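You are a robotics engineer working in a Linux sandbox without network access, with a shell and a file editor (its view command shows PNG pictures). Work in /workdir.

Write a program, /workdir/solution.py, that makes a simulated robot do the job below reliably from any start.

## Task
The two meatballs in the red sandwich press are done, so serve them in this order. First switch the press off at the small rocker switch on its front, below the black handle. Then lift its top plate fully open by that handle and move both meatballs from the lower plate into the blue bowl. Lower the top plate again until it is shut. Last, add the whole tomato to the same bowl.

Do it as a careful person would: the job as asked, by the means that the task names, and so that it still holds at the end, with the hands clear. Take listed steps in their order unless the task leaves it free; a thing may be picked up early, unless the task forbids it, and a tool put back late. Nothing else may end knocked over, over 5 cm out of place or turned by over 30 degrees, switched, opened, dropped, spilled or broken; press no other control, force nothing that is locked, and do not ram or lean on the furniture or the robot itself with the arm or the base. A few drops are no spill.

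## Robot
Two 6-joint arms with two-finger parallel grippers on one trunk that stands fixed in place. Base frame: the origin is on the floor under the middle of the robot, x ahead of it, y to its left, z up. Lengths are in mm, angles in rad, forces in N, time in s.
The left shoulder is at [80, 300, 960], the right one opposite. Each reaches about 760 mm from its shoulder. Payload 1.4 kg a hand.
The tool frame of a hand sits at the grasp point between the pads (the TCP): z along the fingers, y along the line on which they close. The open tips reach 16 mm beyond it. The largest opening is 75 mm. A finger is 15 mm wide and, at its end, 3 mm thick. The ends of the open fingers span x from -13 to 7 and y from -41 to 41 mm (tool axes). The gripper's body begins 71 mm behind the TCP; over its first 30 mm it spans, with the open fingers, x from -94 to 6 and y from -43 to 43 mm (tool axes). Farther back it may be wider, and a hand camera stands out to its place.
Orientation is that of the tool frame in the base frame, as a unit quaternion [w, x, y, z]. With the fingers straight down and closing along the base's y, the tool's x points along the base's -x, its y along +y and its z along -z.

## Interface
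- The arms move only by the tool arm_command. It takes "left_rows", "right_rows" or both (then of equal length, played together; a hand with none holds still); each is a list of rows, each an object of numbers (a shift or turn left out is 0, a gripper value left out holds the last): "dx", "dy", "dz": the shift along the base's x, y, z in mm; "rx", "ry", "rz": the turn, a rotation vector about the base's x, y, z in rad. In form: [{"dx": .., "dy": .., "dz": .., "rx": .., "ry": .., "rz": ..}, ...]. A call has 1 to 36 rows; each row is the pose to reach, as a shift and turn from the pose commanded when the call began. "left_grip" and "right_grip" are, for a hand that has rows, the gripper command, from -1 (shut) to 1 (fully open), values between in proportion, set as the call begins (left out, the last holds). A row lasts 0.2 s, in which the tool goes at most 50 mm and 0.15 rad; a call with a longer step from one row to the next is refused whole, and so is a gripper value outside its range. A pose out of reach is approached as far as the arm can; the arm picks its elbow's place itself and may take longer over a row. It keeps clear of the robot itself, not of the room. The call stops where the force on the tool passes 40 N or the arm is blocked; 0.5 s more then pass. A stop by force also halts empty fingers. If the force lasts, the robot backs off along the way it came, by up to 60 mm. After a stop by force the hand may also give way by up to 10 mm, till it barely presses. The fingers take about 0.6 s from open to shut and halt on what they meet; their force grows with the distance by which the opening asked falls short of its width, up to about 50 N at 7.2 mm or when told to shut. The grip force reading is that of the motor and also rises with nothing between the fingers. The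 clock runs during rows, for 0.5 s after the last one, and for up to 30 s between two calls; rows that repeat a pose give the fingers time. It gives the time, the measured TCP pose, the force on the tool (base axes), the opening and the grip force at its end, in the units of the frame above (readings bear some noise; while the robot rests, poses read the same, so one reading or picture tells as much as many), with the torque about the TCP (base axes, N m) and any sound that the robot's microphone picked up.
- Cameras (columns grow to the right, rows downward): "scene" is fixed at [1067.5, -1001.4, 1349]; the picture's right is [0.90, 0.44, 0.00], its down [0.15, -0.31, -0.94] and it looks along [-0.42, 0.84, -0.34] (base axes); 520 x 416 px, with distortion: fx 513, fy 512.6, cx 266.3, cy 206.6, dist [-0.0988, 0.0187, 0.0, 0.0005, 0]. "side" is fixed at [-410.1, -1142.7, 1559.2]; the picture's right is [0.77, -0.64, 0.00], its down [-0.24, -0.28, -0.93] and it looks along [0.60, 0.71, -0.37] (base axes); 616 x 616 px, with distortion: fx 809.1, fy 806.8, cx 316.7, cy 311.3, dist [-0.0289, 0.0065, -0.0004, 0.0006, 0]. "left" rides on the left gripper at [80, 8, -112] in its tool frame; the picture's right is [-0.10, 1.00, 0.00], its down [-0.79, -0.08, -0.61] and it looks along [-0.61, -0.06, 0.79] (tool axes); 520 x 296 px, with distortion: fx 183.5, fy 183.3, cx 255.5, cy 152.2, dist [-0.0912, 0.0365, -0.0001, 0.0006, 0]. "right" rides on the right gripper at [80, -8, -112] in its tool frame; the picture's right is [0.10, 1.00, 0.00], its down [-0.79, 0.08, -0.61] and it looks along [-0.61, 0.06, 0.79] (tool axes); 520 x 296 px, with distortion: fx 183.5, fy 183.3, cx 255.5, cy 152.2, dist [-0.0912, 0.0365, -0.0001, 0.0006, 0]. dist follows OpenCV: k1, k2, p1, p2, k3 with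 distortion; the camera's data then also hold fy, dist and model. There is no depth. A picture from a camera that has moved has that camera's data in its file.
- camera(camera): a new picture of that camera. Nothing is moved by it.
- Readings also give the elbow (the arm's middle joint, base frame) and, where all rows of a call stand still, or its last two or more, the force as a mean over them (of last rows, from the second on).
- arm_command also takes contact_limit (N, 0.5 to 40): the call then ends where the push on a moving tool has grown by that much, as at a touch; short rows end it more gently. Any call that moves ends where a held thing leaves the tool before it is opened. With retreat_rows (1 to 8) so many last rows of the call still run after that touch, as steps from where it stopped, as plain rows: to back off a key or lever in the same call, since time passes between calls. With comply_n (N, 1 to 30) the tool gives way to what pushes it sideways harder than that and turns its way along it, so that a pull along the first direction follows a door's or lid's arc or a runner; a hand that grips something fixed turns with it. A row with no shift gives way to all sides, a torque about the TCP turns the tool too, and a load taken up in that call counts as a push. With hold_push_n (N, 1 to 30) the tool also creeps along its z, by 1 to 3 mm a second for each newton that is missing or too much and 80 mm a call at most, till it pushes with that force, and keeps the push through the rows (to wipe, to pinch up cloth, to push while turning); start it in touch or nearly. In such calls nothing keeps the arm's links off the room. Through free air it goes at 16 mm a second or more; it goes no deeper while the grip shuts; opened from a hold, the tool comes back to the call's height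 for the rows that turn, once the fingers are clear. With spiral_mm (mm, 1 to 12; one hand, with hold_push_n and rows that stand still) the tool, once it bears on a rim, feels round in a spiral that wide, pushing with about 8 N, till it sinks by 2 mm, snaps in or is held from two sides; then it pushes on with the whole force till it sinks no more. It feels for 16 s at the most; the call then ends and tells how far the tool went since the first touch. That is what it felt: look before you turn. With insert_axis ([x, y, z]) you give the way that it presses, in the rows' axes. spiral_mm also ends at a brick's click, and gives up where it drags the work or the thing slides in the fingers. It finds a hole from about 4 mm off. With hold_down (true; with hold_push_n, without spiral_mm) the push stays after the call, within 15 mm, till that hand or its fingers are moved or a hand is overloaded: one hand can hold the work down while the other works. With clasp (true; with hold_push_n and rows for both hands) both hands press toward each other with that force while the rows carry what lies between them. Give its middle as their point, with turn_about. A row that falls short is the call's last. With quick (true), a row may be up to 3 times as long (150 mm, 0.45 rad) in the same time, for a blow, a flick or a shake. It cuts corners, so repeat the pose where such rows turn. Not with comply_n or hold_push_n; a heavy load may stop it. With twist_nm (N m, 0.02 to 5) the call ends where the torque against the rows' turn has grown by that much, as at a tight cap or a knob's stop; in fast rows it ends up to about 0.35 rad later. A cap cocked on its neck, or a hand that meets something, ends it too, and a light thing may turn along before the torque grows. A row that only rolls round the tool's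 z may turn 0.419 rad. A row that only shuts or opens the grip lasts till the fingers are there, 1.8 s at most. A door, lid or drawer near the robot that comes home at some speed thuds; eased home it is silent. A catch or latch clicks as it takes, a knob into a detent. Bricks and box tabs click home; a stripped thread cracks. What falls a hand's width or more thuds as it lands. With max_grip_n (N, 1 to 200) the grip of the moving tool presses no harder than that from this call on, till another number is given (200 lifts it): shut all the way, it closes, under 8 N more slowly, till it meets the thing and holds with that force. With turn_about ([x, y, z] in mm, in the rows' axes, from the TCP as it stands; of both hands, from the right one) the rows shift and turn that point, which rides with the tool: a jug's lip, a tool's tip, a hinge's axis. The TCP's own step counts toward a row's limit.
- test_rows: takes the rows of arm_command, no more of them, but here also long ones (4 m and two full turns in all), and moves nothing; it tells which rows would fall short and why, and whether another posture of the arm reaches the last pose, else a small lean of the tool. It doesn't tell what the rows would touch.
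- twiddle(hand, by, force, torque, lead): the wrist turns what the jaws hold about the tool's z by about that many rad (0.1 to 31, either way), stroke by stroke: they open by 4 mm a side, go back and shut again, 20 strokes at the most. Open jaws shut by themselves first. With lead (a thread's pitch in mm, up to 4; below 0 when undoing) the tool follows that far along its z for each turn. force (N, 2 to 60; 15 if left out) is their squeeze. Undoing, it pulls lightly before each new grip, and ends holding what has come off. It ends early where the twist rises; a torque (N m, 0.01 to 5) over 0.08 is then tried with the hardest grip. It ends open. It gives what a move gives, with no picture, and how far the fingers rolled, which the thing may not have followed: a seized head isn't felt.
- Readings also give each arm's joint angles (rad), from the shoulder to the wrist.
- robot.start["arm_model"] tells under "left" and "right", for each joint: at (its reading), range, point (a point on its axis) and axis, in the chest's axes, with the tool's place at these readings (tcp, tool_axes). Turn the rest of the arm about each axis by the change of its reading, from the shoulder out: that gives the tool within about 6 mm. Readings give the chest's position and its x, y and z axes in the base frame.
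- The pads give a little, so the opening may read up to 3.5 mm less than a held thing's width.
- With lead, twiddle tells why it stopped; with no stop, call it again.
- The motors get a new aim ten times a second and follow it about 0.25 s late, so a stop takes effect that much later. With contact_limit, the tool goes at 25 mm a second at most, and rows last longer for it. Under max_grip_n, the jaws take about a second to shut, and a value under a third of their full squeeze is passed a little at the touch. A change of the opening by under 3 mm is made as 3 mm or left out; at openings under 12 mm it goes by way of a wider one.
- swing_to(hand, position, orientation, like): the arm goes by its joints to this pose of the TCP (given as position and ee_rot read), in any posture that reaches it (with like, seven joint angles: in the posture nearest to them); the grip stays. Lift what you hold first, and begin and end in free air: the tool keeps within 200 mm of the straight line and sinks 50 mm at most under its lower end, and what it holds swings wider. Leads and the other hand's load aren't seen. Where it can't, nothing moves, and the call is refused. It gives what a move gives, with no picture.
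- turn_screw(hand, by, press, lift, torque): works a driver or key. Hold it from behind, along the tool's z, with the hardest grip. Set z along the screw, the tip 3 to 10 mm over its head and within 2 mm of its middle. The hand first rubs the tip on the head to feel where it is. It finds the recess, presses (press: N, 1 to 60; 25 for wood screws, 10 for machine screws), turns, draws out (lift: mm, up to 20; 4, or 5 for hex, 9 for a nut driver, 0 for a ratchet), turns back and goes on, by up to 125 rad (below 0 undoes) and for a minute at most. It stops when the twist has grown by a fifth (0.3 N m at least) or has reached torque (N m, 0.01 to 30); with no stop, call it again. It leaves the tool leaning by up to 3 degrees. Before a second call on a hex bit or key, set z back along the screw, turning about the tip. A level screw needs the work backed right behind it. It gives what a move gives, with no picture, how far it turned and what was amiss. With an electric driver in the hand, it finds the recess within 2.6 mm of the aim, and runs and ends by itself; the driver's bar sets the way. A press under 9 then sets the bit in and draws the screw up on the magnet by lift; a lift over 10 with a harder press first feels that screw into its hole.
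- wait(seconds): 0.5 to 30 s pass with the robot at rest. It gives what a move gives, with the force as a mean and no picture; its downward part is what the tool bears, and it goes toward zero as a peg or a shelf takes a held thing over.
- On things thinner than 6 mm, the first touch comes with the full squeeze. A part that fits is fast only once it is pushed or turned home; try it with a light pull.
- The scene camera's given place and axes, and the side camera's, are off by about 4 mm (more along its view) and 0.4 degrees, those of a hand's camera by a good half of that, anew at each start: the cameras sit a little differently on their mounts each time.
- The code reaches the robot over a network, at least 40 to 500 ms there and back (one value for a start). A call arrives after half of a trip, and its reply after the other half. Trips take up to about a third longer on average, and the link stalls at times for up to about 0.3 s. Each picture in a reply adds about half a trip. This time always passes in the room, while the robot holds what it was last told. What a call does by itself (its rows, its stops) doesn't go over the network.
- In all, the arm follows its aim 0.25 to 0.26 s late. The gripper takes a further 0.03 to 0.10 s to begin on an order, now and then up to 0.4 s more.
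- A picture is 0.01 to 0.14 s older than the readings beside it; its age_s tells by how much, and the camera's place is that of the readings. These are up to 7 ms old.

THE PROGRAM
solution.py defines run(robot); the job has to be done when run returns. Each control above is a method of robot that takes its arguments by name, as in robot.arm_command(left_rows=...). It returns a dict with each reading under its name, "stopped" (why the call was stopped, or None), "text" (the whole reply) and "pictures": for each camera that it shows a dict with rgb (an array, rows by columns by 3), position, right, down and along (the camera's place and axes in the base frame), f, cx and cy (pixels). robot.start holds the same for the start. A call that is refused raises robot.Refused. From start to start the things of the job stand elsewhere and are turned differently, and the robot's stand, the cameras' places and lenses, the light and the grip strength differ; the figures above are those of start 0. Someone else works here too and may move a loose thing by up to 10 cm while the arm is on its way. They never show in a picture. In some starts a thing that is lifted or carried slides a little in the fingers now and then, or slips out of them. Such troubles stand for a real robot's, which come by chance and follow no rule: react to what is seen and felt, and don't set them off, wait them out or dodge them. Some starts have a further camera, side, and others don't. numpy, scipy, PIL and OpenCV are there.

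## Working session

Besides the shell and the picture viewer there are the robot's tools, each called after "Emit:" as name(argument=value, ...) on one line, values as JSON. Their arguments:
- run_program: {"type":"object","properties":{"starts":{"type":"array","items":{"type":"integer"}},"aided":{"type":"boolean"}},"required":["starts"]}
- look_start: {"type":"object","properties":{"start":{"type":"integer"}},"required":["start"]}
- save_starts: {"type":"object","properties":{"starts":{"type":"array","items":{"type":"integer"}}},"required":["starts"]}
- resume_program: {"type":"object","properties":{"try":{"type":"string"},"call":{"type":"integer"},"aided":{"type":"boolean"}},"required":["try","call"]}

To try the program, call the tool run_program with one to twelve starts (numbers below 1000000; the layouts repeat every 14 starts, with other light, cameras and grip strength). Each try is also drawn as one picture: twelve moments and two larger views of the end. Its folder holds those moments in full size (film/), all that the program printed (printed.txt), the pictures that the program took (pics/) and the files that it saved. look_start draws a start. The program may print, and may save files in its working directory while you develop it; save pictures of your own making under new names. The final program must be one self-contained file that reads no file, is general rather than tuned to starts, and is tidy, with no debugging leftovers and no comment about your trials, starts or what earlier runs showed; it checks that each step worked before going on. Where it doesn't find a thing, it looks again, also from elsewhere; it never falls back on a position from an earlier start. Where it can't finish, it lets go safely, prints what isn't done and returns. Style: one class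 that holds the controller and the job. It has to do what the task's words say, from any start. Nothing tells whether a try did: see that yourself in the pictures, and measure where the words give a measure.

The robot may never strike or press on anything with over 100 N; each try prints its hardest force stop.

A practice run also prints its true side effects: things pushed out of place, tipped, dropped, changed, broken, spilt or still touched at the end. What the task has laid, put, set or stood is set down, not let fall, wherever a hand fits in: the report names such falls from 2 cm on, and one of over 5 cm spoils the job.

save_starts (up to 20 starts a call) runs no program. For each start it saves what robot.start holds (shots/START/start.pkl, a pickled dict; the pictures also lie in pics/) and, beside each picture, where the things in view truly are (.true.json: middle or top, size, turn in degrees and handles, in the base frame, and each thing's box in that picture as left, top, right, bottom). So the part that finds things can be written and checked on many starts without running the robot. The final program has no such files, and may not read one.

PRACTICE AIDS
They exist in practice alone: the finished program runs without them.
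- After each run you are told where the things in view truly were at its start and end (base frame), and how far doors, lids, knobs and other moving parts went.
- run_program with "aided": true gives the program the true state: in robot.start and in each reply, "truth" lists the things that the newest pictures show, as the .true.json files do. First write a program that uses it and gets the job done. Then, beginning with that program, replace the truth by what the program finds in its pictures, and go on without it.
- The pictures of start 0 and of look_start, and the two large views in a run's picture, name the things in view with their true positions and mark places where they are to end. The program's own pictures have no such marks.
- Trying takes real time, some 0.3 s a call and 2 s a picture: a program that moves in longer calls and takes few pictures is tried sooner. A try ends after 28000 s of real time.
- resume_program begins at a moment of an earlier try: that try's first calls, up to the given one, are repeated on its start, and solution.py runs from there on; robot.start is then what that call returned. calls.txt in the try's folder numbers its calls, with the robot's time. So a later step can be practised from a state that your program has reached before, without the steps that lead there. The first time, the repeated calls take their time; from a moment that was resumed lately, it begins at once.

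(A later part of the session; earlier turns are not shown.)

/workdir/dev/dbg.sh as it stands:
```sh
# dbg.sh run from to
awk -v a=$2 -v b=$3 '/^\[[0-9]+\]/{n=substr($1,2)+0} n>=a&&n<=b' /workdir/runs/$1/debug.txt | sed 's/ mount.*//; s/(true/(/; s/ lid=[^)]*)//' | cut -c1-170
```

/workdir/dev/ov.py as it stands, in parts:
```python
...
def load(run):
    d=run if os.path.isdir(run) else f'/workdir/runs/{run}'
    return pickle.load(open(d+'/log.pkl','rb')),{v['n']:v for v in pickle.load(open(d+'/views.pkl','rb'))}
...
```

```bash
cd /workdir; n=$(grep -n "PLAN pick right tomato" runs/009_start13/debug.txt | sed -n 1p | cut -d: -f1); sed -n "$((n+16)),$((n+75))p" runs/009_start13/debug.txt | sed 's/ mount.*//; s/(true/(/; s/ lid=[^)]*)//' | cut -c1-150
```

```text
   search merit -19.9 cpu 0.6
PLAN place z [ 84.8  13.1 -51.3] y [-15.3  98.8  -0.1] at [ 0.1 -0.  34.3] hold [-4.   0.   2.1]
[172] t=285.0 right n=11 p=[ 742.3 -204.3  861.3] F=[-8.2 -0.8  0.9] w=60.3 f=7.8 
[173] look right [(46, 1.0)] tool@press [331.2 -92.2 113. ] jump [ 0.6 -0.2 -1.7] [-0.2 -0.1  0.3]
    confirm bowl right @press [350.  -62.6  28.6] err [3.  3.3 0.6] r-0.1 26 0.84
[174] t=287.0 right n=5 p=[ 760.  -208.   826.3] F=[-18.4  -2.1   1.1] w=60.3 f=6.9 
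[175] look right [(31, 1.0)] tool@press [344.5 -80.2  77.5] jump [ 1.  -0.5 -1.7] [-0.2  0.2  0. ]
    confirm bowl right @press [350.2 -62.7  26.5] err [ 3.2  3.3 -1.5] r-0.0 14 0.50
[176] t=288.6 right n=3 p=[ 769.2 -201.3  817.3] F=[ 4.8  0.4 -1.4] w=60.3 f=7.4 
[177] look right [(29, 1.0)] tool@press [347.3 -71.   67.3] jump [ 3.1 -1.3 -1.2] [-0.1  0.  -0.3]
    confirm bowl right @press [350.8 -61.6  27.6] err [ 3.9  4.3 -0.4] r-0.0 23 0.82
[178] t=290.8 right n=6 p=[ 769.4 -202.   816.8] F=[-2.6  0.  -0.2] w=60.3 f=8.2 
[179] t=293.0 right n=8 p=[ 732.5 -207.2  863.6] F=[10.5  1.1 -3.4] w=60.3 f=7.7 
[180] t=295.4 right n=9 p=[ 659.5 -249.9  963.1] F=[ 6.   1.4 -0.8] w=60.3 f=7.4 
[181] look right [(167, 0.94)] tool@press [ 321.6 -184.   215.2] jump [-2.3  2.9 -1.5] [ 0.1  0.6 -0.3]
    confirm bowl right @press [348.4 -63.   25.8] err [ 1.4  2.9 -2.2] r-0.0 31 1.00
   search merit -19.9 cpu 0.5
PLAN place z [ 84.8  14.9 -50.9] y [-17.3  98.5  -0. ] at [ 0.2  0.  34.4] hold [-4.   0.   2.1]
[182] t=298.8 right n=9 p=[ 739.2 -210.   863.9] F=[-14.7  -2.1   0.4] w=60.1 f=7.0 
[183] look right [(43, 0.91)] tool@press [335.2 -98.3 113.6] jump [ 1.3  0.  -0.3] [-0.1 -0.3  0. ]
    confirm bowl right @press [347.9 -61.9  26.8] err [ 0.9  4.  -1.2] r-0.1 24 0.77
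[184] t=300.7 right n=5 p=[ 759.7 -201.3  833.2] F=[-15.5  -1.6  -0.4] w=60.1 f=6.4 
[185] look right [(33, 0.85)] tool@press [340.9 -77.5  82.7] jump [ 1.  -0.3 -1. ] [-0.1 -0.  -0. ]
    confirm bowl right @press [347.8 -62.3  25.6] err [ 0.9  3.7 -2.4] r-0.0 13 0.46
[186] t=302.3 right n=3 p=[ 768.4 -200.7  824.5] F=[-13.4  -1.9   1.5] w=60.1 f=7.4 
[187] look right [(30, 1.0)] tool@press [345.  -70.4  73.5] jump [0.  0.6 0. ] [0.  0.  0.2]
    confirm bowl right @press [351.9 -60.2  24.4] err [ 5.   5.7 -3.6] r-0.2 23 0.82
[188] t=304.4 right n=6 p=[ 768.5 -200.7  824.7] F=[-9.9 -0.9  0.8] w=60.1 f=6.8 
[189] t=306.7 right n=8 p=[ 725.4 -206.3  871.3] F=[ 7.9  1.1 -2.2] w=60.1 f=7.1 
[190] t=309.8 right n=12 p=[ 736.4 -296.7  987.5] F=[10.5  0.1 -0.6] w=60.3 f=7.7 
[191] look right [(124, 0.92)] tool@press [ 403.2 -145.5  237. ] jump [-1.8  1.7 -2. ] [-0.   0.4 -0. ]
    confirm bowl right @press [345.7 -66.5  25.5] err [ 0.5  1.9 -2.5] r+0.0 33 1.00
   search merit -19.7 cpu 0.5
PLAN place z [ 84.2  10.8 -52.9] y [-12.7  99.2   0. ] at [ 0.1  0.  34.3] hold [-4.   0.   2.1]
[192] t=313.7 right n=12 p=[ 738.1 -207.9  873.7] F=[ 0.3 -0.5  0.7] w=60.1 f=7.2 
[193] look right [(38, 0.95)] tool@press [332.8 -98.5 123.5] jump [ 2.3 -0.2  0.7] [-0.  -0.3 -0.1]
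    confirm bowl right @press [345.8 -65.3  26.8] err [ 0.5  3.1 -1.2] r-0.2 25 0.81
[194] t=315.8 right n=5 p=[ 757.6 -206.4  839. ] F=[-9.7 -1.4 -0.1] w=60.1 f=7.2 
[195] look right [(27, 0.93)] tool@press [340.9 -81.4  88.5] jump [-1.2  0.7 -1.6] [-0.2 -0.   0.2]
    confirm bowl right @press [347.6 -64.3  26.8] err [ 2.4  4.1 -1.2] r-0.2 23 0.82
[196] t=317.4 right n=3 p=[ 766.2 -207.5  825.7] F=[-14.1  -1.3   0.1] w=60.1 f=7.0 
[197] look right [(23, 1.0)] tool@press [346.4 -75.   75.4] jump [-0.   0.6 -0.2] [ 0. -0.  0.]
    confirm bowl right @press [347.8 -64.1  23. ] err [ 2.6  4.2 -5. ] r-0.1 22 0.79
[198] t=319.6 right n=6 p=[ 766.3 -207.6  826.1] F=[-10.7  -0.8   0.6] w=60.1 f=6.8 
[199] t=321.9 right n=8 p=[ 729.3 -213.8  885.4] F=[10.6  1.5 -2.8] w=60.1 f=7.6 
[200] t=325.1 right n=13 p=[ 707.5 -255.9 1045.9] F=[6.3 0.4 0.6] w=60.3 f=7.9 
[201] look right [(216, 0.94)] tool@press [ 353.  -147.3  297.9] jump [ 0.2 -0.4 -0.2] [ 0.   0.2 -0.3]
    confirm bowl right @press [345.8 -66.9  25.5] err [ 0.6  1.5 -2.5] r-0.0 35 1.00
   search merit -19.7 cpu 0.6
PLAN place z [ 84.2  10.6 -52.9] y [-12.6  99.2  -0. ] at [ 0.1 -0.  34.3] hold [-4.   0.   2.1]
[202] t=329.3 right n=13 p=[ 736.6 -208.3  855.5] F=[-0.3 -0.6  1.6] w=60.1 f=7.2 
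[203] look right [(45, 1.0)] tool@press [ 332.  -101.4  105.9] jump [ 2.8 -0.9 -0.1] [-0.  -0.4 -0.1]
    confirm bowl right @press [346.  -65.9  27.6] err [ 0.8  2.5 -0.4] r-0.0 23 0.74
[204] t=331.1 right n=4 p=[ 758.3 -203.4  831.8] F=[-10.7  -2.    0.6] w=60.1 f=7.3 
[205] look right [(27, 0.84)] tool@press [340.8 -81.3  81.7] jump [ 0.1  0.2 -0.4] [ 0.  -0.1  0. ]
    confirm bowl right @press [348.9 -63.8  25.9] err [ 3.7  4.6 -2.1] r-0.4 23 0.82
[206] t=332.6 right n=3 p=[ 770.4 -202.7  822.7] F=[-11.7  -1.3   1.6] w=60.1 f=7.7 
[207] look right [(23, 0.96)] tool@press [347.1 -70.3  72.5] jump [-0.1  0.6 -0.3] [ 0.  -0.   0.1]
    confirm bowl right @press [350.8 -63.2  25.7] err [ 5.6  5.2 -2.3] r-0.2 22 0.79
[208] t=334.8 right n=6 p=[ 770.4 -202.7  822.8] F=[-9.6  0.1  0.4] w=60.1 f=6.9 
```

```bash
cd /workdir; sh dev/dbg.sh 009_start5 0 48
```

```text
[1] look scene [] cpu 0.0
[2] look scene [(102, 1.0)] cpu 0.1
[3] look side [(184, 0.98)] cpu 0.2
    spot bowl scene FAILED r+0.0 0 0.00
    spot bowl side @press [ 282.  -178.7   27.7] err [-2.7 -1.3 -0.3] r+0.0 28 0.80
    spot tomato scene @press [ 136.6 -287.9   25.7] err [ 0.2 -3.2 -0.3] r+0.2 47 0.98
[4] t=6.4 right n=11 p=[ 392.4  -64.  1044.1] F=[3.9 1.1 0.1] w=75.0 f=0.1 
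[5] look right [(162, 0.98)] tool@press [  85.6 -289.   297.9] jump [ -0.2   5.5 -14.1] [-0.4 -0.4 -1.1]
[6] t=9.0 right n=8 p=[ 510.9 -173.5  966.6] F=[-12.4  -2.6  -4.7] w=75.0 f=0.1 
[7] look right [(132, 0.94)] tool@press [ 242.1 -253.4  222.2] jump [-2.8  4.4  5.2] [0.5 0.1 0.1]
    confirm bowl right @press [ 285.9 -176.7   26.3] err [ 1.1  0.7 -1.7] r-0.2 35 1.00
[8] t=11.9 right n=10 p=[331.2   0.2 975.1] F=[5.2 3.6 3.7] w=75.0 f=0.0 
[9] look right [(159, 0.96)] tool@press [  -0.4 -301.7  228.1] jump [ 4.1  1.6 -4. ] [-0.9 -0.8 -0.4]
    confirm tomato right @press [ 133.9 -284.9   24.7] err [-2.4 -0.2 -1.3] r-0.2 48 1.00
   search merit 5.4 cpu 1.9
PLAN switch z [ 33.5  86.1 -38.3] y [  3.  -41.6 -90.9]
[10] t=19.0 right n=3 p=[331.3   0.2 974.9] F=[2.  1.6 1.1] w=0.0 f=10.0 
[11] t=25.0 right n=27 p=[460.3 -21.2 810.4] F=[-2.8 -2.3  5.1] w=0.0 f=9.6 
[12] look right [(90, 0.86)] tool@press [  90.5 -208.7   64.3] jump [-3.2  9.9 -2.3] [-0.7 -0.2  1.1]
[13] t=26.8 right n=4 p=[490.1 -21.  796. ] F=[-2.5 -2.1  2.2] w=0.0 f=9.5 
      lead-rocker [ -5.6 -27.3  10.1] sw 7.0
[14] look right [(72, 0.55)] tool@press [ 107.8 -184.8   49.3] jump [ 1.   0.1 -0.8] [-0.4 -0.   0.1]
[15] t=28.3 right n=3 p=[505.1 -17.  789.3] F=[-3.4 -2.1  2.6] w=0.0 f=9.5 
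      lead-rocker [ -0.5 -13.8   1.8] sw 7.0
[16] look right [(84, 0.67)] tool@press [ 113.5 -170.9   42.6] jump [1.5 0.4 0.6] [-0.2 -0.   0.1]
[17] t=29.6 right n=2 p=[511.5 -12.  788.5] F=[-1.6 -1.8  2.3] w=0.0 f=9.2 
      lead-rocker [-0.5 -5.8  1.2] sw 7.0
[18] t=30.4 right n=1 p=[514.1  -9.7 789.1] F=[-1.4 -1.8  2.5] w=0.0 f=9.7 
      lead-rocker [-1.1 -2.1  2.3] sw 7.0
[19] t=31.2 right n=1 p=[514.1  -9.6 788.3] F=[-3.4 -3.5  3.2] w=0.0 f=10.2 
      lead-rocker [-1.2 -2.   1.4] sw 6.9
[20] t=32.1 right n=1 p=[514.9  -9.4 784.8] F=[-2.4 -2.6  1.1] w=0.0 f=9.8 
      lead-rocker [-0.2 -1.3 -2.3] sw 6.9
[21] t=34.7 right n=10 p=[515.8 -10.1 783.2] F=[-0.9 -0.6  1.4] w=0.0 f=10.1 
      lead-rocker [ 0.2 -1.1 -3.9] sw 6.9
[22] t=35.9 right n=3 p=[503.5 -18.  786.6] F=[ 2.8  1.2 -0.7] w=0.0 f=10.1 
      lead-rocker [ -0.3 -15.4  -0. ] sw 7.0
[23] t=38.0 right n=7 p=[454.1 -30.3 809. ] F=[ 1.6  1.6 -3.5] w=0.0 f=9.4 
[24] look scene [(70, 0.77)] cpu 0.1
[25] look right [(97, 0.8)] tool@press [  97.  -219.8   63.7] jump [2.8 0.5 0.2] [-0.1  0.3 -0.1]
[26] t=42.9 right n=14 p=[ 574.4 -102.8  926.3] F=[-7.3 -2.9 -0.2] w=0.0 f=10.7 
[27] look right [(161, 0.83)] tool@press [ 223.  -161.1  182.3] jump [0.6 3.2 2.4] [ 0.6 -0.   0.1]
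LAMP True sw 7.0
   search merit 5.2 cpu 1.9
PLAN switch z [ 30.3  86.3 -40.4] y [  5.  -43.7 -89.8]
[28] t=46.4 right n=3 p=[ 574.  -101.4  926.7] F=[-4.1 -2.  -0.2] w=0.0 f=10.3 
[29] t=50.4 right n=16 p=[454.2 -31.7 812.7] F=[-1.4 -2.1  3. ] w=0.0 f=9.2 
[30] look right [(113, 0.9)] tool@press [  96.  -218.9   67. ] jump [-0.3 -0.7 -1.7] [-0.5  0.1  0.4]
[31] t=52.3 right n=5 p=[490.8 -20.1 801.1] F=[-2.9 -0.7  2.5] w=0.0 f=10.6 
      lead-rocker [ -6.9 -25.3  14.1] sw 7.0
[32] look right [(91, 0.73)] tool@press [ 107.2 -182.6   54.4] jump [1.1 0.1 0.1] [-0.1 -0.1  0.1]
[33] t=53.8 right n=3 p=[505.6 -16.2 793.7] F=[-4.4 -3.5  4.9] w=0.0 f=9.5 
      lead-rocker [ -0.9 -11.9   6.1] sw 7.0
[34] look right [(75, 0.62)] tool@press [ 112.7 -168.6   47. ] jump [0.7 0.6 0.4] [-0.1 -0.1  0.1]
[35] t=55.2 right n=2 p=[513.1 -10.7 794.6] F=[-2.2 -1.3  2.2] w=0.0 f=9.6 
      lead-rocker [-1.  -2.4  7.4] sw 7.0
[36] t=56.1 right n=1 p=[515.2  -9.6 794.8] F=[-2.8 -1.5  2.4] w=0.0 f=9.8 
      lead-rocker [-1.1  0.1  7.6] sw 7.0
[37] t=56.9 right n=1 p=[517.   -8.1 794.7] F=[-3.3 -3.8  4. ] w=0.0 f=9.4 
      lead-rocker [-1.4  1.8  6.8] sw 7.0
[38] t=57.7 right n=1 p=[519.1  -6.3 795.7] F=[-4.4 -3.4  3.1] w=0.0 f=9.7 
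      lead-rocker [-1.9  4.7  8. ] sw 7.0
[39] t=58.6 right n=1 p=[521.1  -4.9 795.5] F=[-5.1 -3.6  4.4] w=0.0 f=9.6 
      lead-rocker [-1.2  7.2  7.9] sw 7.0
[40] t=59.4 right n=1 p=[521.8  -4.7 793.3] F=[-4.3 -2.9  3.3] w=0.0 f=9.5 
      lead-rocker [-1.4  8.2  6. ] sw 6.9
[41] t=60.2 right n=1 p=[521.9  -4.6 793.1] F=[-8.6 -6.7  6.1] w=0.0 f=9.9 
      lead-rocker [-1.4  8.1  5.8] sw 6.9
[42] t=61.4 right n=3 p=[504.7 -18.2 785.3] F=[ 1.9  1.7 -3.7] w=0.0 f=9.9 
      lead-rocker [  0.2 -13.9  -2.4] sw 7.0
[43] t=63.5 right n=7 p=[455.4 -31.3 813.7] F=[ 2.2  1.3 -4.2] w=0.0 f=9.5 
[44] look scene [(63, 0.74)] cpu 0.1
[45] look right [(103, 0.82)] tool@press [  98.4 -218.3   67.8] jump [ 3.1 -0.2 -0.4] [-0.1  0.2 -0.2]
[46] t=69.0 right n=17 p=[581.2 -97.3 900.2] F=[-5.8 -1.4 -0.6] w=0.0 f=10.3 
[47] look right [(214, 0.83)] tool@press [ 219.9 -150.7  156.1] jump [-2.1  3.9  1.6] [ 0.6 -0.1  0.3]
LAMP True sw 7.0
   search merit 5.8 cpu 2.0
PLAN switch z [ 31.2  88.5 -34.6] y [ -2.3 -35.7 -93.4]
[48] t=72.6 right n=3 p=[581.2 -97.4 900.5] F=[-5.2 -1.4  0.2] w=0.0 f=10.6 
```

```bash
cd /workdir; sh dev/dbg.sh 009_start5 48 140 | grep -v "look\|search" | paste -s -d'\n' | sed 's/right n/n/; s/ w=.*//' | awk '/lead-rocker/{printf "%s\n",$0; next} /^\[/{printf "\n%s",$0; next} {printf "\n%s", $0}' | grep -v '^$' | cut -c1-130
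```

```text
[48] t=72.6 n=3 p=[581.2 -97.4 900.5] F=[-5.2 -1.4  0.2]
[49] t=76.7 n=17 p=[452.4 -36.2 804.5] F=[-2.4 -2.7  5.4]
[51] t=78.7 n=5 p=[490.  -23.1 792.6] F=[-2.5 -1.7  2.9]      lead-rocker [ -4.8 -26.8   7.2] sw 7.0
[53] t=80.2 n=3 p=[504.5 -18.3 787.6] F=[-2.3 -0.2  4.5]      lead-rocker [ -0.7 -12.6   2.4] sw 7.0
[55] t=81.5 n=2 p=[511.6 -11.7 787.2] F=[-3.5 -2.9  4.9]      lead-rocker [-1.8 -4.1  1. ] sw 7.0
[56] t=82.3 n=1 p=[513.  -11.7 786.8] F=[-2.3 -1.2  3.2]      lead-rocker [ 0.1 -2.4  0.7] sw 7.0
[57] t=83.1 n=1 p=[515.1 -11.  785.2] F=[-3.  -1.8 -0.1]      lead-rocker [ 0.1 -0.6 -1.6] sw 7.0
[58] t=84.0 n=1 p=[515.3 -10.3 781.6] F=[-3.2 -2.7  3.2]      lead-rocker [-0.   0.2 -4. ] sw 6.8
[59] t=86.6 n=10 p=[516.3 -11.3 780.8] F=[-1.7 -0.7  3. ]      lead-rocker [ 1.1  0.3 -4.8] sw 7.0
[60] t=87.8 n=3 p=[502.1 -20.6 783.4] F=[ 2.8  1.7 -3.5]      lead-rocker [  0.8 -16.7  -2.5] sw 7.0
[61] t=89.8 n=7 p=[453.9 -32.6 807.6] F=[ 2.2  1.5 -2.8]
[64] t=94.5 n=13 p=[393.3 -19.  873.1] F=[ 4.1  3.1 -3.8]
LAMP True sw 7.0
PLAN switch z [ 30.9  88.1 -35.7] y [ -0.8 -37.3 -92.8]
[66] t=97.9 n=3 p=[393.6 -19.5 872.9] F=[ 1.7  2.  -1.6]
[67] t=101.1 n=13 p=[453.1 -34.7 807.4] F=[0.2 0.1 0. ]
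[69] t=103.1 n=5 p=[487.4 -20.5 795.2] F=[-2.8 -2.2  1.5]      lead-rocker [ -7.1 -28.6  10.2] sw 7.0
[71] t=104.6 n=3 p=[503.9 -17.1 788.6] F=[-2.2  0.   2.6]      lead-rocker [ -1.6 -14.1   2.3] sw 7.0
[73] t=105.9 n=2 p=[512.7 -13.3 788.3] F=[ 0.1  1.9 -1.8]      lead-rocker [ 0.4 -4.7  2.5] sw 7.0
[74] t=106.7 n=1 p=[514.3 -11.7 790.1] F=[-3.4 -2.6  2. ]      lead-rocker [ 0.4 -2.8  4.3] sw 7.0
[75] t=107.5 n=1 p=[515.2 -11.7 788.3] F=[-2.9 -2.8  3.4]      lead-rocker [ 0.4 -1.6  2.7] sw 6.9
[76] t=108.4 n=1 p=[515.8 -11.5 785.1] F=[-3.7 -2.7  2.4]      lead-rocker [ 0.3 -1.5 -1.4] sw 6.8
[77] t=109.2 n=1 p=[516.5 -10.8 781.3] F=[-5.4 -4.8  3.6]      lead-rocker [ 0.2 -0.8 -4.5] sw 6.8
[78] t=111.8 n=10 p=[516.7 -11.  778.9] F=[-3.4 -0.8  2.9]      lead-rocker [ 0.2 -0.4 -6.9] sw 7.0
[79] t=113.0 n=3 p=[505. -20. 786.] F=[ 2.9  1.9 -3.4]      lead-rocker [  1.  -14.9   0.2] sw 7.0
[80] t=115.1 n=7 p=[452.9 -34.  808.6] F=[ 1.7  0.9 -2.7]
[83] t=120.2 n=15 p=[467.9 -69.1 930.9] F=[ 0.   1.4 -4. ]
LAMP True sw 7.0
PLAN switch z [ 30.3  87.8 -37.1] y [ -0.9 -38.7 -92.2]
[85] t=123.6 n=3 p=[468.1 -69.1 931.2] F=[-0.5  1.4 -3.2]
[86] t=127.2 n=15 p=[454.8 -36.6 811.8] F=[-3.2 -2.3  4.2]
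[88] t=129.2 n=5 p=[491.1 -22.6 799.5] F=[-2.  -1.5  1.3]      lead-rocker [ -4.8 -27.2  14.3] sw 7.0
[90] t=130.7 n=3 p=[504.8 -18.5 793.3] F=[-2.  -2.   2.7]      lead-rocker [ -0.3 -14.4   7.2] sw 7.0
[92] t=132.0 n=2 p=[511.8 -14.2 792.9] F=[-3.9 -3.   5. ]      lead-rocker [ 0.3 -5.9  6.9] sw 7.0
[93] t=132.8 n=1 p=[513.3 -12.3 793.1] F=[-3.9 -4.4  4.8]      lead-rocker [-0.  -3.8  6.8] sw 7.0
[94] t=133.6 n=1 p=[515.5 -11.4 793.3] F=[-2.4 -1.4  2.2]      lead-rocker [ 0.3 -1.2  7.6] sw 7.0
[95] t=134.5 n=1 p=[518.1  -9.5 793.9] F=[-2.6 -1.8  1.7]      lead-rocker [-0.5  2.   8.2] sw 7.0
[96] t=135.3 n=1 p=[519.6  -7.5 793.5] F=[-2.9 -1.8  3.3]      lead-rocker [-1.   4.7  8. ] sw 7.0
[97] t=136.1 n=1 p=[521.2  -6.2 793.3] F=[-4.6 -3.7  4. ]      lead-rocker [-1.2  6.4  7. ] sw 7.0
[98] t=136.9 n=1 p=[522.2  -6.1 792.7] F=[-4.6 -3.3  2.4]      lead-rocker [-0.2  6.9  6. ] sw 7.0
[99] t=138.2 n=3 p=[503.6 -20.2 783.8] F=[ 2.4  2.2 -2.9]      lead-rocker [  0.6 -16.6  -2.2] sw 7.0
[100] t=140.2 n=7 p=[453.1 -36.3 808.8] F=[ 2.2  1.6 -1.2]
[103] t=146.1 n=19 p=[ 555.5 -104.   875.2] F=[-6.5 -1.7  0. ]
LAMP True sw 7.0
PLAN switch z [ 31.2  86.7 -38.9] y [  1.4 -41.4 -91. ]
[105] t=149.4 n=3 p=[ 555.7 -103.9  875.4] F=[-5.4 -1.5  0.2]
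[106] t=153.9 n=19 p=[450.9 -27.7 811.9] F=[-2.7 -1.2  4.3]
[108] t=155.8 n=5 p=[491.  -21.1 791.5] F=[-2.5 -1.5  3.3]      lead-rocker [ -4.8 -26.3   5.4] sw 7.0
[110] t=157.3 n=3 p=[504.5 -16.4 784.3] F=[-2.4 -1.9  3.3]      lead-rocker [ -0.9 -13.4  -2.6] sw 7.0
[112] t=158.6 n=2 p=[513.2 -10.  787.6] F=[-2.3 -2.5  2.2]      lead-rocker [-1.3 -2.3  1.3] sw 7.0
[113] t=159.5 n=1 p=[514.3  -9.2 785.1] F=[-1.2 -0.3  0.3]      lead-rocker [-0.9 -1.4 -1.3] sw 7.0
[114] t=160.3 n=1 p=[515.8  -9.8 782.8] F=[-2.9 -2.8  3.1]      lead-rocker [ 0.6 -0.6 -4.1] sw 6.9
[115] t=161.1 n=1 p=[516.3  -9.9 780.3] F=[-4.1 -3.8  3.1]      lead-rocker [ 0.6 -0.6 -7.3] sw 6.9
[116] t=163.7 n=10 p=[517.2 -11.3 779.5] F=[-0.3 -0.2  0.3]      lead-rocker [ 2.5 -0.6 -7.7] sw 7.0
[117] t=164.9 n=3 p=[504.8 -17.5 788. ] F=[ 2.3  2.6 -3.6]      lead-rocker [  0.2 -13.7   1.2] sw 7.0
[118] t=167.0 n=7 p=[453.8 -31.4 809.9] F=[ 2.9  1.2 -4.9]
[121] t=171.8 n=14 p=[477.3 -75.8 936.8] F=[-0.4 -0.3 -3.5]
LAMP True sw 7.0
Traceback (most recent call last):
  File "/workdir/job.py", line 1389, in serve
    step()
    ~~~~^^
  File "/workdir/job.py", line 1108, in switch_off
    raise RuntimeError("the lamp of the press is still lit")
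RuntimeError: the lamp of the press is still lit
[123] t=175.9 n=16 p=[ 349.4 -415.1 1000.1] F=[-1.2  0.7 -3.1]
Stopped: the lamp of the press is still lit. Not done: switch the press off; open the top plate; move the meatballs into the bowl;
```

```bash
cd /workdir; for r in 008_start0 008_start4 008_start8 009_start1 009_start2 009_start3 009_start6 009_start7 009_start9 009_start10 009_start11 009_start12 009_start13 009_start14; do echo == $r; sed -n '/PLAN switch/,/LAMP/p' runs/$r/debug.txt | grep -v "look\|search" | sed 's/ t=.* n=/ n=/; s/ p=\[[^]]*\]//; s/ w=[0-9.]* f=[0-9.]*//; s/ *lead-rocker//' | awk '/PLAN/{print; next} /^\[[0-9]+\] n/{l=$0; next} / sw /{ if (l ~ /n=(1|2|10) /) print l, $0; next}' ; done | cut -c1-110
```

```text
== 008_start0
PLAN switch z [ 35.6  88.4 -30.3] y [ -3.3 -31.2 -95. ]
[17] n=2 F=[-4.4 -3.   4.2]   [ 0.6 -6.1  1.9] sw 7.0
[18] n=1 F=[-3.  -2.7  2.2]   [ 0.3 -3.5  2.7] sw 7.0
[19] n=1 F=[-3.  -2.3  2.9]   [-0.  -0.9  3.9] sw 7.0
[20] n=1 F=[-5.5 -3.2  3.6]   [0.1 0.8 3.2] sw 6.0
[21] n=1 F=[-5.3 -3.1  4.6] heard: click   [-0.2  2.8  3.4] sw -7.0
== 008_start4
PLAN switch z [ -0.7  96.5 -26.2] y [-44.   23.3  86.7]
[17] n=2 F=[-3.  -3.1  5. ]   [ 0.7 -2.7  3.7] sw 2.9
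[18] n=1 F=[-4.4 -3.3  4.8] heard: click   [ 0.4 -1.2  3.6] sw -7.0
== 008_start8
PLAN switch z [  1.4  96.6 -25.7] y [ -3.  -25.7 -96.6]
[17] n=2 F=[-4.  -3.6  5.2]   [ 0.8 -4.9  2.2] sw 7.0
[18] n=1 F=[-1.9 -1.2  0.9]   [ 1.6 -1.8  3.9] sw 7.0
[19] n=1 F=[-3.8 -2.4  3.3]   [2.2 1.  4. ] sw 6.7
[20] n=1 F=[-6.  -3.4  6.2]   [2.2 2.4 5.1] sw 1.0
[21] n=1 F=[-7.3 -4.6  5.5] heard: click   [1.6 4.  5.5] sw -7.0
== 009_start1
PLAN switch z [  8.   95.4 -29. ] y [-47.4  29.3  83. ]
[17] n=2 F=[-4.9 -2.3  4.2]   [ 1.  -4.9  2.3] sw 6.4
[18] n=1 F=[-3.7 -1.4  2.8] heard: click   [ 1.5 -2.6  3.6] sw -7.0
[19] n=2 F=[ 2.   1.6 -4.4]   [ -0.2 -17.4  -4.7] sw -7.0
== 009_start2
PLAN switch z [-42.8  70.  -57.2] y [-75.3   7.4  65.4]
[17] n=2 F=[-4.7 -2.  -0.1]   [ 0.4 -3.7  2.5] sw 7.0
[18] n=1 F=[-4.8 -1.8  3.3]   [ 0.7 -2.1  2.5] sw 7.0
[19] n=1 F=[-4.5 -2.4  1.9]   [-0.5 -2.3  0.7] sw 6.7
[20] n=1 F=[-6.1 -1.9  1.9]   [-2.6 -2.2 -3. ] sw 6.6
[21] n=10 F=[ 2.4 -0.5  0.1] heard: click   [-2.1 -0.5 -1.8] sw -7.0
== 009_start3
PLAN switch z [ -8.8  95.7 -27.8] y [-48.1  20.3  85.3]
[17] n=2 F=[-4.3 -3.7  5.5]   [-0.5 -5.6  2.6] sw 6.1
[18] n=1 F=[-4.7 -3.8  4.4] heard: click   [-0.2 -3.3  2.8] sw -7.0
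[19] n=2 F=[ 2.3  0.6 -5. ]   [ -1.2 -15.8  -4.1] sw -7.0
== 009_start6
PLAN switch z [ -4.7  96.8 -24.7] y [-42.5  20.5  88.2]
[17] n=2 F=[-2.7 -1.2  4.1]   [-0.8 -5.4  1.4] sw 7.0
[18] n=1 F=[-2.2 -1.   2.3]   [-1.5 -3.1  1. ] sw 7.0
[19] n=1 F=[-2.3 -2.3  4.5]   [-0.7  0.3  1.6] sw 7.0
[20] n=1 F=[-2.4 -2.3  3.6]   [-2.1  1.6  0.2] sw 6.8
[21] n=1 F=[-3.3 -2.9  3.2] heard: click   [-1.4  4.1  1.2] sw -7.0
== 009_start7
PLAN switch z [  6.7  96.4 -25.7] y [-42.8  26.1  86.5]
[17] n=2 F=[-2.8 -1.6  2.9]   [ 0.4 -5.   2.6] sw 7.0
[18] n=1 F=[-4.2 -1.8  4.8]   [-0.9 -2.   3.2] sw 7.0
[19] n=1 F=[-5.1 -2.7  4.6]   [-1.7  0.3  3.7] sw 6.2
[20] n=1 F=[-2.6 -2.2  3.4] heard: click   [-1.5  1.9  4.6] sw -6.9
== 009_start9
PLAN switch z [  1.6  96.9 -24.7] y [-31.3 -23.  -92.2]
[17] n=2 F=[-2.5 -3.3  4.1]   [-0.2 -5.9  2.4] sw 7.0
[18] n=1 F=[-2.2 -1.9  3.3]   [ 0.3 -2.4  4.8] sw 7.0
[19] n=1 F=[-1.2 -2.1  2.8]   [ 0.2 -0.6  3.6] sw 7.0
[20] n=1 F=[-0.2 -0.7 -0.5]   [0.5 1.8 3.8] sw 6.0
[21] n=1 F=[-3.6 -2.7  2.8] heard: click   [0.7 3.5 4. ] sw -7.0
== 009_start10
PLAN switch z [ -8.4  96.4 -25.2] y [-43.6  19.2  87.9]
[17] n=2 F=[-4.1 -2.7  4.7]   [ 0.6 -4.8  2.6] sw 7.0
[18] n=1 F=[-2.6 -1.3  2.7]   [ 0.  -2.2  3.2] sw 7.0
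[19] n=1 F=[-2.9 -2.6  2.6] heard: click   [0.8 0.2 3.4] sw -7.0
== 009_start11
PLAN switch z [-33.3  73.9 -58.6] y [-67.2  25.   69.7]
[17] n=2 F=[-9.4 -2.1  3.2]   [ 0.3 -5.3  1.3] sw 7.0
[18] n=1 F=[-6.  -1.3  2.8]   [ 1.2 -2.9  1.5] sw 7.0
[19] n=1 F=[-7.9 -2.8  3.8]   [ 0.7 -1.4  1.1] sw 7.0
[20] n=1 F=[-6.  -1.5  1.7]   [0.2 0.9 0.6] sw 6.9
[21] n=1 F=[-9.4 -2.   2.4]   [ 0.2  0.9 -1.6] sw 6.6
[22] n=10 F=[2.1 0.6 0.6] heard: click   [-0.3  2.5 -2.2] sw -7.0
== 009_start12
PLAN switch z [  5.1  93.5 -35.1] y [  9.9 -35.4 -93. ]
[17] n=2 F=[-5.6 -3.8  6.9]   [-0.3 -4.1  4.6] sw 7.0
[18] n=1 F=[-2.3 -1.6  2.5]   [ 0.5 -2.4  3.5] sw 7.0
[19] n=1 F=[-5.1 -3.8  3.9]   [ 1.1 -1.   3.3] sw 5.9
[20] n=1 F=[-1.5 -0.8  1.8] heard: click   [ 1.4  0.4 -0.9] sw -7.0
== 009_start13
PLAN switch z [ 18.   93.1 -31.8] y [-49.9  36.5  78.6]
[17] n=2 F=[-1.6 -1.5  0.9]   [ 0.7 -4.1  5.8] sw 7.0
[18] n=1 F=[-3.2 -1.8  3.2]   [ 1.4 -1.3  5.7] sw 6.6
[19] n=1 F=[-4.4 -3.1  3.4]   [0.9 0.2 6.6] sw 1.4
[20] n=1 F=[-6.5 -4.1  5.1] heard: click   [1.1 1.3 6.5] sw -7.0
== 009_start14
PLAN switch z [ 33.7  89.6 -28.8] y [ -4.1 -29.1 -95.6]
[17] n=2 F=[-3.  -2.1  2.4] heard: click   [ 0.1 -5.6  2.2] sw -6.9
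[18] n=1 F=[-9.8 -5.6  4.8]   [ 0.2 -5.8  1.5] sw -7.0
[19] n=1 F=[-11.4  -6.7   7.1]   [-0.1 -5.4  1.2] sw -7.0
[20] n=1 F=[-10.5  -4.6   6.7]   [ 0.6 -5.1  2. ] sw -7.0
[21] n=1 F=[-15.   -6.7   7.9]   [ 0.1 -5.1  1.9] sw -7.0
[22] n=1 F=[-17.3  -8.7   6.4]   [ 0.6 -5.2  1.6] sw -7.0
[23] n=1 F=[-20.4  -9.2   9.3]   [ 1.5 -4.9  2. ] sw -7.0
[24] n=2 F=[ 4.9  3.9 -6. ]   [  5.3 -17.9 -11. ] sw -7.0
```

```bash
cd /workdir; sh dev/dbg.sh 009_start7 140 166; echo; sh dev/dbg.sh 009_start14 200 225
```

```text
[140] t=264.5 right n=3 p=[ 522.2 -238.1  975.5] F=[3.  0.9 0.6] w=75.1 f=0.1 
[141] t=268.9 right n=18 p=[ 536.5 -216.9  856.3] F=[-7.2 -1.9 -0.4] w=75.1 f=0.0 
[142] look right [(49, 1.0)] tool@press [ 228.1 -272.3  105.8] jump [1.5 4.1 3.4] [ 1.  -0.2 -0.1]
    confirm tomato right @press [ 231.2 -262.3   24.8] err [ 0.5 -0.6 -1.2] r-0.2 48 1.00
[143] t=271.2 right n=5 p=[ 537.2 -215.5  815.5] F=[-3.4 -1.3  1.7] w=75.1 f=0.0 
[144] look right [(33, 1.0)] tool@press [ 227.2 -271.    65.6] jump [0.1 0.6 0.5] [0.1 0.  0.1]
    confirm tomato right @press [ 230.6 -262.3   24.5] err [-0.  -0.7 -1.5] r-0.2 47 0.98
[145] t=273.3 right n=4 p=[ 535.9 -214.6  786.1] F=[-5.5 -1.5  0.5] w=75.1 f=0.0 
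[146] look right [(33, 1.0)] tool@press [ 224.9 -272.3   36.9] jump [-1.   0.4  0.7] [0.1 0.1 0.2]
    confirm tomato right @press [ 229.9 -262.7   24.2] err [-0.8 -1.1 -1.8] r-0.0 39 0.97
[147] t=275.2 right n=3 p=[ 542.5 -213.8  773.8] F=[-9.6 -1.6  1.1] w=75.1 f=0.1 
[148] look right [(30, 1.0)] tool@press [ 228.  -266.8   24.5] jump [ 0.5 -0.2 -0.4] [-0.1 -0.  -0. ]
    confirm tomato right @press [ 229.9 -263.8   24.8] err [-0.8 -2.2 -1.2] r+0.2 28 0.80
[149] t=278.7 right n=8 p=[ 545.9 -213.9  774.1] F=[-4.6 -1.5  1.1] w=60.7 f=7.3 
[150] t=281.1 right n=8 p=[ 531.8 -217.5  834.7] F=[ 0.9  0.2 -3.2] w=60.7 f=7.8 
   search merit -19.2 cpu 0.6
PLAN place z [ 71.4   9.1 -69.4] y [-12.6  99.2   0. ] at [-2.1  1.  34.5] hold [-3.5 -0.   0.6]
[151] t=284.5 right n=10 p=[ 705.9 -180.8  874.7] F=[-10.6  -2.9  -1.4] w=60.7 f=7.5 
[152] look right [(60, 0.97)] tool@press [ 295.3 -114.5  114. ] jump [ 0.  -1.7 -2.7] [-0.5  0.4 -0.7]
    confirm bowl right @press [310.9 -88.5  26.8] err [ 1.9 -1.5 -1.2] r+0.0 23 0.85
[153] t=286.6 right n=4 p=[ 724.2 -179.   843.1] F=[-13.4  -1.9  -1.4] w=60.7 f=7.5 
[154] look right [(70, 0.99)] tool@press [300.6 -97.5  81.1] jump [-3.5  2.5 -0.8] [-0.   0.1 -0. ]
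    confirm bowl right @press [309.9 -87.1  25.8] err [ 0.9 -0.1 -2.2] r-0.2 21 0.78
[155] t=288.5 right n=3 p=[ 729.1 -180.4  825.7] F=[-14.5  -2.3  -1.3] w=60.7 f=7.4 
[156] look right [(67, 1.0)] tool@press [303.8 -94.4  65. ] jump [-0.2  1.5  1.7] [ 0.1 -0.2  0.1]
    confirm bowl right @press [310.6 -84.8  26. ] err [ 1.6  2.2 -2. ] r-0.4 16 0.62
[157] t=290.2 right n=2 p=[ 749.5 -176.7  848. ] F=[-11.8  -1.5   1.8] w=60.7 f=7.5 
[158] look right [(0, 0.0), (0, 0.0), (0, 0.0)] tool@press [313.5 -71.9  94.7] jump [ 1.7  4.3 10.2] [ 1.3 -0.7  0. ]
    confirm bowl right FAILED r+0.0 0 0.00
[159] t=292.0 right n=5 p=[ 735.9 -178.   810.5] F=[13.9  3.7 -2.6] w=60.7 f=7.5 stopped in row 2 (right hand): the force on the tool passed its limit at 40 N (the readin
[160] t=293.9 right n=6 p=[ 740.2 -177.1  819.9] F=[14.   2.7 -0.6] w=60.7 f=7.2 
[161] t=296.3 right n=8 p=[ 706.9 -182.   878.1] F=[13.5  3.6 -1.6] w=60.7 f=7.7 
[162] t=299.0 right n=9 p=[ 603.9 -186.2  965.6] F=[11.4  1.8  2.8] w=60.7 f=7.4 
[163] look right [(158, 0.85)] tool@press [ 240.3 -198.3  206.1] jump [ 3.2  1.6 -3.6] [ 0.   0.  -0.3]
    confirm bowl right @press [310.4 -85.1  26.5] err [ 1.4  1.8 -1.5] r-0.1 31 1.00
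   search merit -19.2 cpu 0.6
PLAN place z [ 72.    9.5 -68.7] y [-13.   99.1   0. ] at [-1.9  0.9 34.6] hold [-3.5 -0.   0.6]
[164] t=302.7 right n=9 p=[ 706.7 -181.6  884.3] F=[-2.7 -0.9 -1. ] w=60.7 f=7.8 
[165] look right [(58, 0.97)] tool@press [ 297.  -112.6  121.9] jump [2.1 0.3 1.8] [ 0.1 -0.2 -0.5]
    confirm bowl right @press [309.6 -86.4  26.1] err [ 0.6  0.6 -1.9] r+0.0 29 0.94
[166] t=305.1 right n=5 p=[ 722.  -179.7  846.8] F=[ 9.7  1.7 -0.6] w=60.7 f=7.5 

[200] look right [(39, 0.68)] tool@press [ 136.9 -255.3   31.9] jump [-0.1  1.   1.4] [0.2 0.  0. ]
    confirm tomato right @press [ 138.  -250.7   24.7] err [-0.9 -0.9 -1.3] r-0.1 30 0.83
[201] t=329.3 right n=2 p=[497.6 -78.5 774.2] F=[-2.5 -2.8  7. ] w=74.5 f=0.1 
[202] t=332.2 right n=8 p=[498.9 -77.5 772.8] F=[-2.7 -2.5  6.2] w=63.2 f=2.9 
[203] t=334.4 right n=8 p=[489.7 -82.9 830.3] F=[ 0.  -1.  -4.2] w=63.2 f=3.2 
   search merit -19.6 cpu 0.5
PLAN place z [ 80.   45.8 -38.7] y [-49.7  86.8  -0.1] at [12.4  7.1 33.1] hold [-3.2 -0.   7.7]
[204] t=338.0 right n=12 p=[ 740.3 -129.8  869. ] F=[-1.4  0.1  2.4] w=63.2 f=3.2 
[205] look right [(79, 1.0)] tool@press [314.5 -79.5 111.9] jump [-1.3 -0.5 -3.5] [-0.6  0.1  0.3]
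    confirm bowl right @press [321.5 -50.5  27.1] err [ 2.6  3.1 -0.9] r-0.2 27 0.87
[206] t=340.2 right n=5 p=[ 760.5 -123.3  830.7] F=[-13.1  -2.1   1.2] w=63.2 f=2.8 
[207] look right [(76, 1.0)] tool@press [323.1 -62.   72.8] jump [ 3.8 -1.4 -0.5] [-0.1 -0.  -0.1]
    confirm bowl right @press [322.4 -48.5  27.2] err [ 3.5  5.1 -0.8] r-0.2 27 0.96
[208] t=341.8 right n=3 p=[ 775.4 -111.9  840.2] F=[-15.3  -3.1   2.2] w=63.2 f=3.1 
[209] look right [(67, 0.92)] tool@press [319.6 -47.9  68. ] jump [ -3.   -3.9 -13.1] [-1.6  0.7  0.3]
    confirm bowl right @press [320.1 -48.9  27.4] err [ 1.2  4.7 -0.6] r+0.0 28 1.00
[210] t=343.9 right n=6 p=[ 771.8 -112.5  833.1] F=[-15.8  -5.    2.5] w=63.2 f=2.5 
[211] t=346.5 right n=8 p=[ 739.6 -128.   890.1] F=[ 0.3  0.7 -0.1] w=43.9 f=0.1 stopped in row 8 (right hand): the held thing left the tool; the commanded pose is now th
[212] t=350.7 right n=18 p=[ 677.2 -176.4 1030.7] F=[5.8 1.2 0.4] w=0.0 f=9.8 
[213] look right [(39, 0.81)] tool@press [ 316.7 -153.9  276.2] jump [-1.2  2.7  7.4] [ 0.8 -0.1 -0.1]
    confirm bowl right @press [320.4 -50.9  25.6] err [ 1.5  2.7 -2.4] r+0.1 35 1.00
   search merit -18.5 cpu 0.6
PLAN place z [ 88.4  20.5 -42.1] y [-22.6  97.4  -0. ] at [11.4  8.6 32.5] hold [-3.2 -0.   7.7]
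[214] t=356.1 right n=19 p=[ 739.9 -119.   874.8] F=[ 0.1 -2.1  0.7] w=0.0 f=9.9 
[215] look right [(50, 0.94)] tool@press [308.5 -75.1 118.6] jump [1.8 0.4 3.3] [ 0.  -0.5 -0.1]
    confirm bowl right @press [322.5 -49.9  27.5] err [ 3.6  3.7 -0.5] r-0.1 21 0.68
[216] t=358.1 right n=5 p=[ 761.9 -112.1  845.5] F=[-15.1  -4.8   2.5] w=0.0 f=10.2 
[217] look right [(37, 1.0)] tool@press [316.  -54.8  88.1] jump [ 0.5 -0.2  0.4] [0.  0.2 0. ]
    confirm bowl right @press [322.9 -50.7  26.1] err [ 4.   2.9 -1.9] r+0.1 14 0.50
[218] t=359.7 right n=3 p=[ 771.5 -108.6  842.1] F=[-16.8  -5.7   3.7] w=0.0 f=10.0 
[219] look right [(34, 1.0)] tool@press [318.4 -45.   84.3] jump [0.8 0.3 0.7] [-0.   0.2 -0. ]
    confirm bowl right @press [325.3 -48.2  25.4] err [ 6.3  5.4 -2.6] r-0.3 26 0.93
[220] t=361.9 right n=6 p=[ 771.9 -109.6  841.7] F=[-10.1  -1.    3. ] w=0.0 f=9.7 
[221] t=363.8 right n=3 p=[ 772.7 -109.6  844.2] F=[-2.7 -0.9  0.8] w=75.0 f=0.1 
[222] t=366.0 right n=8 p=[ 725.1 -121.5  868.2] F=[ 8.2  2.2 -2.3] w=75.0 f=0.0 
[223] t=370.7 right n=20 p=[ 686.2 -160.6  990.9] F=[-2.   0.1 -1.6] w=75.0 f=0.0 
[224] look right [(60, 0.91)] tool@press [ 309.  -144.3  239.7] jump [-0.2  0.2  0.5] [-0.   0.3 -0.5]
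    confirm bowl right @press [321.9 -50.9  27. ] err [ 3.   2.7 -1. ] r-0.0 16 0.62
[225] t=372.3 right n=3 p=[ 695.9 -187.3 1032.8] F=[-6.7 -0.7 -5.6] w=75.0 f=0.0 
```

```bash
cd /workdir/dev; cat ov.py | head -40; cat > jj.py <<'E'
from ov import *
np.set_printoptions(precision=3,suppress=True,linewidth=200)
L,V=load('/workdir/runs/'+sys.argv[1])
for i in range(int(sys.argv[2]),int(sys.argv[3])+1):
    n,k,o=L[i]
    if n=='arm_command':
        h='left' if 'left_rows' in k else 'right'
        r=k[h+'_rows'][-1]
        print(i,len(k[h+'_rows']),np.array(list(r.values())),'q',np.array(o[h+'_joint angles']),'p',o[h+'_position'])
        extra=[l for l in o['text'].split('\n') if not l.startswith(('clock','left','right','chest'))]
        if extra: print('     ',extra)
    elif n=='camera':
        print(i,'   ',[(t['name'][:8],t['centre']) for t in o['truth'] if t['name'] in('meatball','tomato','whole tomato') or 'bowl' in t['name']])
E
python jj.py 009_start7 151 161; python jj.py 009_start14 204 213
```

```text
import sys,pickle,types,os
sys.path.insert(0,'/workdir')
import numpy as np,cv2,job
from job import *
np.set_printoptions(precision=2,suppress=True,linewidth=200)
def load(run):
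    d=run if os.path.isdir(run) else f'/workdir/runs/{run}'
    return pickle.load(open(d+'/log.pkl','rb')),{v['n']:v for v in pickle.load(open(d+'/views.pkl','rb'))}
def restore(L,v,after=True):
    j=Server(types.SimpleNamespace(start=L[0][2])); j.state=(v['state'] if after else v['before']).copy(); j.cov=v['cov'].copy(); j.things=dict(v['things']); j.held=v['held']; j.hold=v['hold']; j.hand=v.get('hand','right'); j.spreads=dict(v.get('spreads',{k:np.eye(2)*6 for k in j.things}))
    j.angles=dict(v['angles']); j.reading=v['reading']; j.press_found=True
    return j,j.view_of(v['name'],L[v['n']][2]['pictures'][v['name']])
def draw(j,view,sc=2,marks=True,gamma=0.7):
    im=(255*(view['rgb'][...,::-1]/255.)**gamma).astype(np.uint8)
    hid=view['robot']|j.things_mask(view,j.things)
    im=cv2.resize(im,None,fx=sc,fy=sc,interpolation=cv2.INTER_CUBIC)
    if marks:
        cs,_=cv2.findContours(cv2.resize(hid.astype(np.uint8),None,fx=sc,fy=sc,interpolation=cv2.INTER_NEAREST),cv2.RETR_LIST,cv2.CHAIN_APPROX_SIMPLE); cv2.drawContours(im,cs,-1,(255,128,0),1)
        cam=j.camera_pose(view,j.state); K=np.linalg.inv(j.press())@cam
        X,N,C,_=press_edges(j.state[4],K[:3,3]); px=project(view,within(K,X)); ac=unit(project(view,within(K,X+.3*N))-px)
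        sh,fo,se=edge_shifts(view,hid,px,ac,C,4)
        P=lambda p:tuple(int(x) for x in (p+.5)*sc)
        for p,a,s,f,e in zip(px,ac,sh,fo,se):
            if e:
                cv2.circle(im,P(p),1,(0,255,0) if f else (255,0,255),-1)
                if f: cv2.line(im,P(p),P(p+a*s),(0,255,255),1)
        for X,c in((ROCKER,(255,255,0)),(LAMP,(255,255,255))):
            x=within(K,X)
            if x[2]>0: cv2.drawMarker(im,P(project(view,x)),c,cv2.MARKER_CROSS,8)
        if view['name'] in HANDS:
            for p in project(view,within(j.mount(view['name'],j.state),finger_edges(j.width(view['name']))[0])): cv2.circle(im,P(p),1,(0,160,255),-1)
    return im
if __name__=='__main__':
    L,V=load(sys.argv[1]); sc=float(sys.argv[2]); marks=int(sys.argv[3]); ims=[]
    for n in map(int,sys.argv[4:]):
        j,view=restore(L,V[n]); im=draw(j,view,sc,marks)
        if view['name'] in HANDS: im=np.ascontiguousarray(im[::-1,::-1])
        cv2.putText(im,str(n),(5,22),0,.8,(0,255,255),2); ims.append(im)
    cols=max(1,int(2100//ims[0].shape[1])); h=max(i.shape[0] for i in ims); w=max(i.shape[1] for i in ims)
    M=np.zeros((-(-len(ims)//cols)*h,min(cols,len(ims))*w,3),np.uint8)
151 10 [175.327  35.565  30.544   0.082  -0.537  -0.03 ] q [0.182 1.051 0.    0.874 0.337 1.583 0.058] p [705.9, -180.8, 874.7]
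152     [('meatball', [729.0, -198.0, 760.0]), ('blue ric', [735.0, -182.0, 768.0]), ('meatball', [743.0, -168.0, 761.0]), ('tomato', [709.0, -184.0, 856.0])]
153 4 [ 16.873   0.517 -30.939  -0.003  -0.014   0.019] q [0.178 1.194 0.    0.731 0.326 1.576 0.044] p [724.2, -179.0, 843.1]
154     [('meatball', [729.0, -198.0, 760.0]), ('blue ric', [735.0, -182.0, 768.0]), ('meatball', [743.0, -168.0, 761.0]), ('tomato', [725.0, -181.0, 824.0])]
155 3 [  4.972  -1.613 -14.638  -0.      0.009   0.004] q [0.173 1.264 0.    0.656 0.342 1.567 0.04 ] p [729.1, -180.4, 825.7]
156     [('meatball', [729.0, -198.0, 760.0]), ('blue ric', [735.0, -182.0, 768.0]), ('meatball', [743.0, -168.0, 761.0]), ('tomato', [727.0, -183.0, 807.0])]
157 2 [  5.765   1.104 -10.114   0.007   0.007  -0.008] q [0.173 1.332 0.    0.483 0.367 1.566 0.042] p [749.5, -176.7, 848.0]
158     [('meatball', [729.0, -198.0, 760.0]), ('blue ric', [735.0, -182.0, 768.0]), ('meatball', [742.0, -168.0, 760.0]), ('tomato', [730.0, -182.0, 803.0])]
159 5 [-10.867  -3.516 -21.836  -0.015   0.058  -0.005] q [0.175 1.347 0.    0.55  0.36  1.566 0.04 ] p [735.9, -178.0, 810.5]
      ['stops so far: 1, the hardest at 40 N', 'stopped in row 2 (right hand): the force on the tool passed its limit at 40 N (the readings are from after the stop); the commanded pose is now the measured one']
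160 6 [0. 0. 0. 0. 0. 0.] q [0.175 1.339 0.    0.548 0.346 1.566 0.04 ] p [740.2, -177.1, 819.9]
      ['stops so far: 1, the hardest at 40 N']
161 8 [-29.8    -3.237  72.297   0.002  -0.011  -0.001] q [0.176 1.047 0.    0.873 0.337 1.564 0.04 ] p [706.9, -182.0, 878.1]
      ['stops so far: 1, the hardest at 40 N']
204 12 [249.366 -52.497  24.7     0.406  -0.81    0.077] q [ 0.178  1.121  0.     1.031 -0.23   1.255 -0.108] p [740.3, -129.8, 869.0]
205     [('meatball', [760.0, -110.0, 761.0]), ('blue ric', [768.0, -121.0, 768.0]), ('meatball', [778.0, -136.0, 761.0]), ('tomato', [749.0, -128.0, 853.0])]
206 5 [ 19.441  10.136 -33.104   0.006   0.011  -0.006] q [ 0.183  1.321  0.     0.771 -0.157  1.258 -0.106] p [760.5, -123.3, 830.7]
207     [('meatball', [760.0, -110.0, 761.0]), ('blue ric', [768.0, -121.0, 768.0]), ('meatball', [778.0, -136.0, 761.0]), ('tomato', [769.0, -124.0, 814.0])]
208 3 [10.324 11.114 -4.558  0.005 -0.009 -0.004] q [ 0.197  1.414  0.     0.585 -0.115  1.276 -0.101] p [775.4, -111.9, 840.2]
209     [('meatball', [759.0, -109.0, 761.0]), ('blue ric', [768.0, -121.0, 768.0]), ('meatball', [778.0, -136.0, 761.0]), ('tomato', [776.0, -116.0, 809.0])]
210 6 [0. 0. 0. 0. 0. 0.] q [ 0.197  1.415  0.     0.59  -0.093  1.276 -0.101] p [771.8, -112.5, 833.1]
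211 8 [-35.508 -20.918  66.684  -0.008  -0.014   0.002] q [ 0.183  1.077  0.     1.047 -0.223  1.264 -0.108] p [739.6, -128.0, 890.1]
      ['stopped in row 8 (right hand): the held thing left the tool; the commanded pose is now the measured one']
212 18 [-64.768 -50.099 148.074  -1.275  -0.734   0.767] q [ 0.127  0.592  0.     1.349  0.185  1.061 -1.861] p [677.2, -176.4, 1030.7]
213     [('meatball', [766.0, -103.0, 761.0]), ('blue ric', [768.0, -121.0, 768.0]), ('meatball', [783.0, -134.0, 761.0]), ('tomato', [750.0, -131.0, 797.0])]
```

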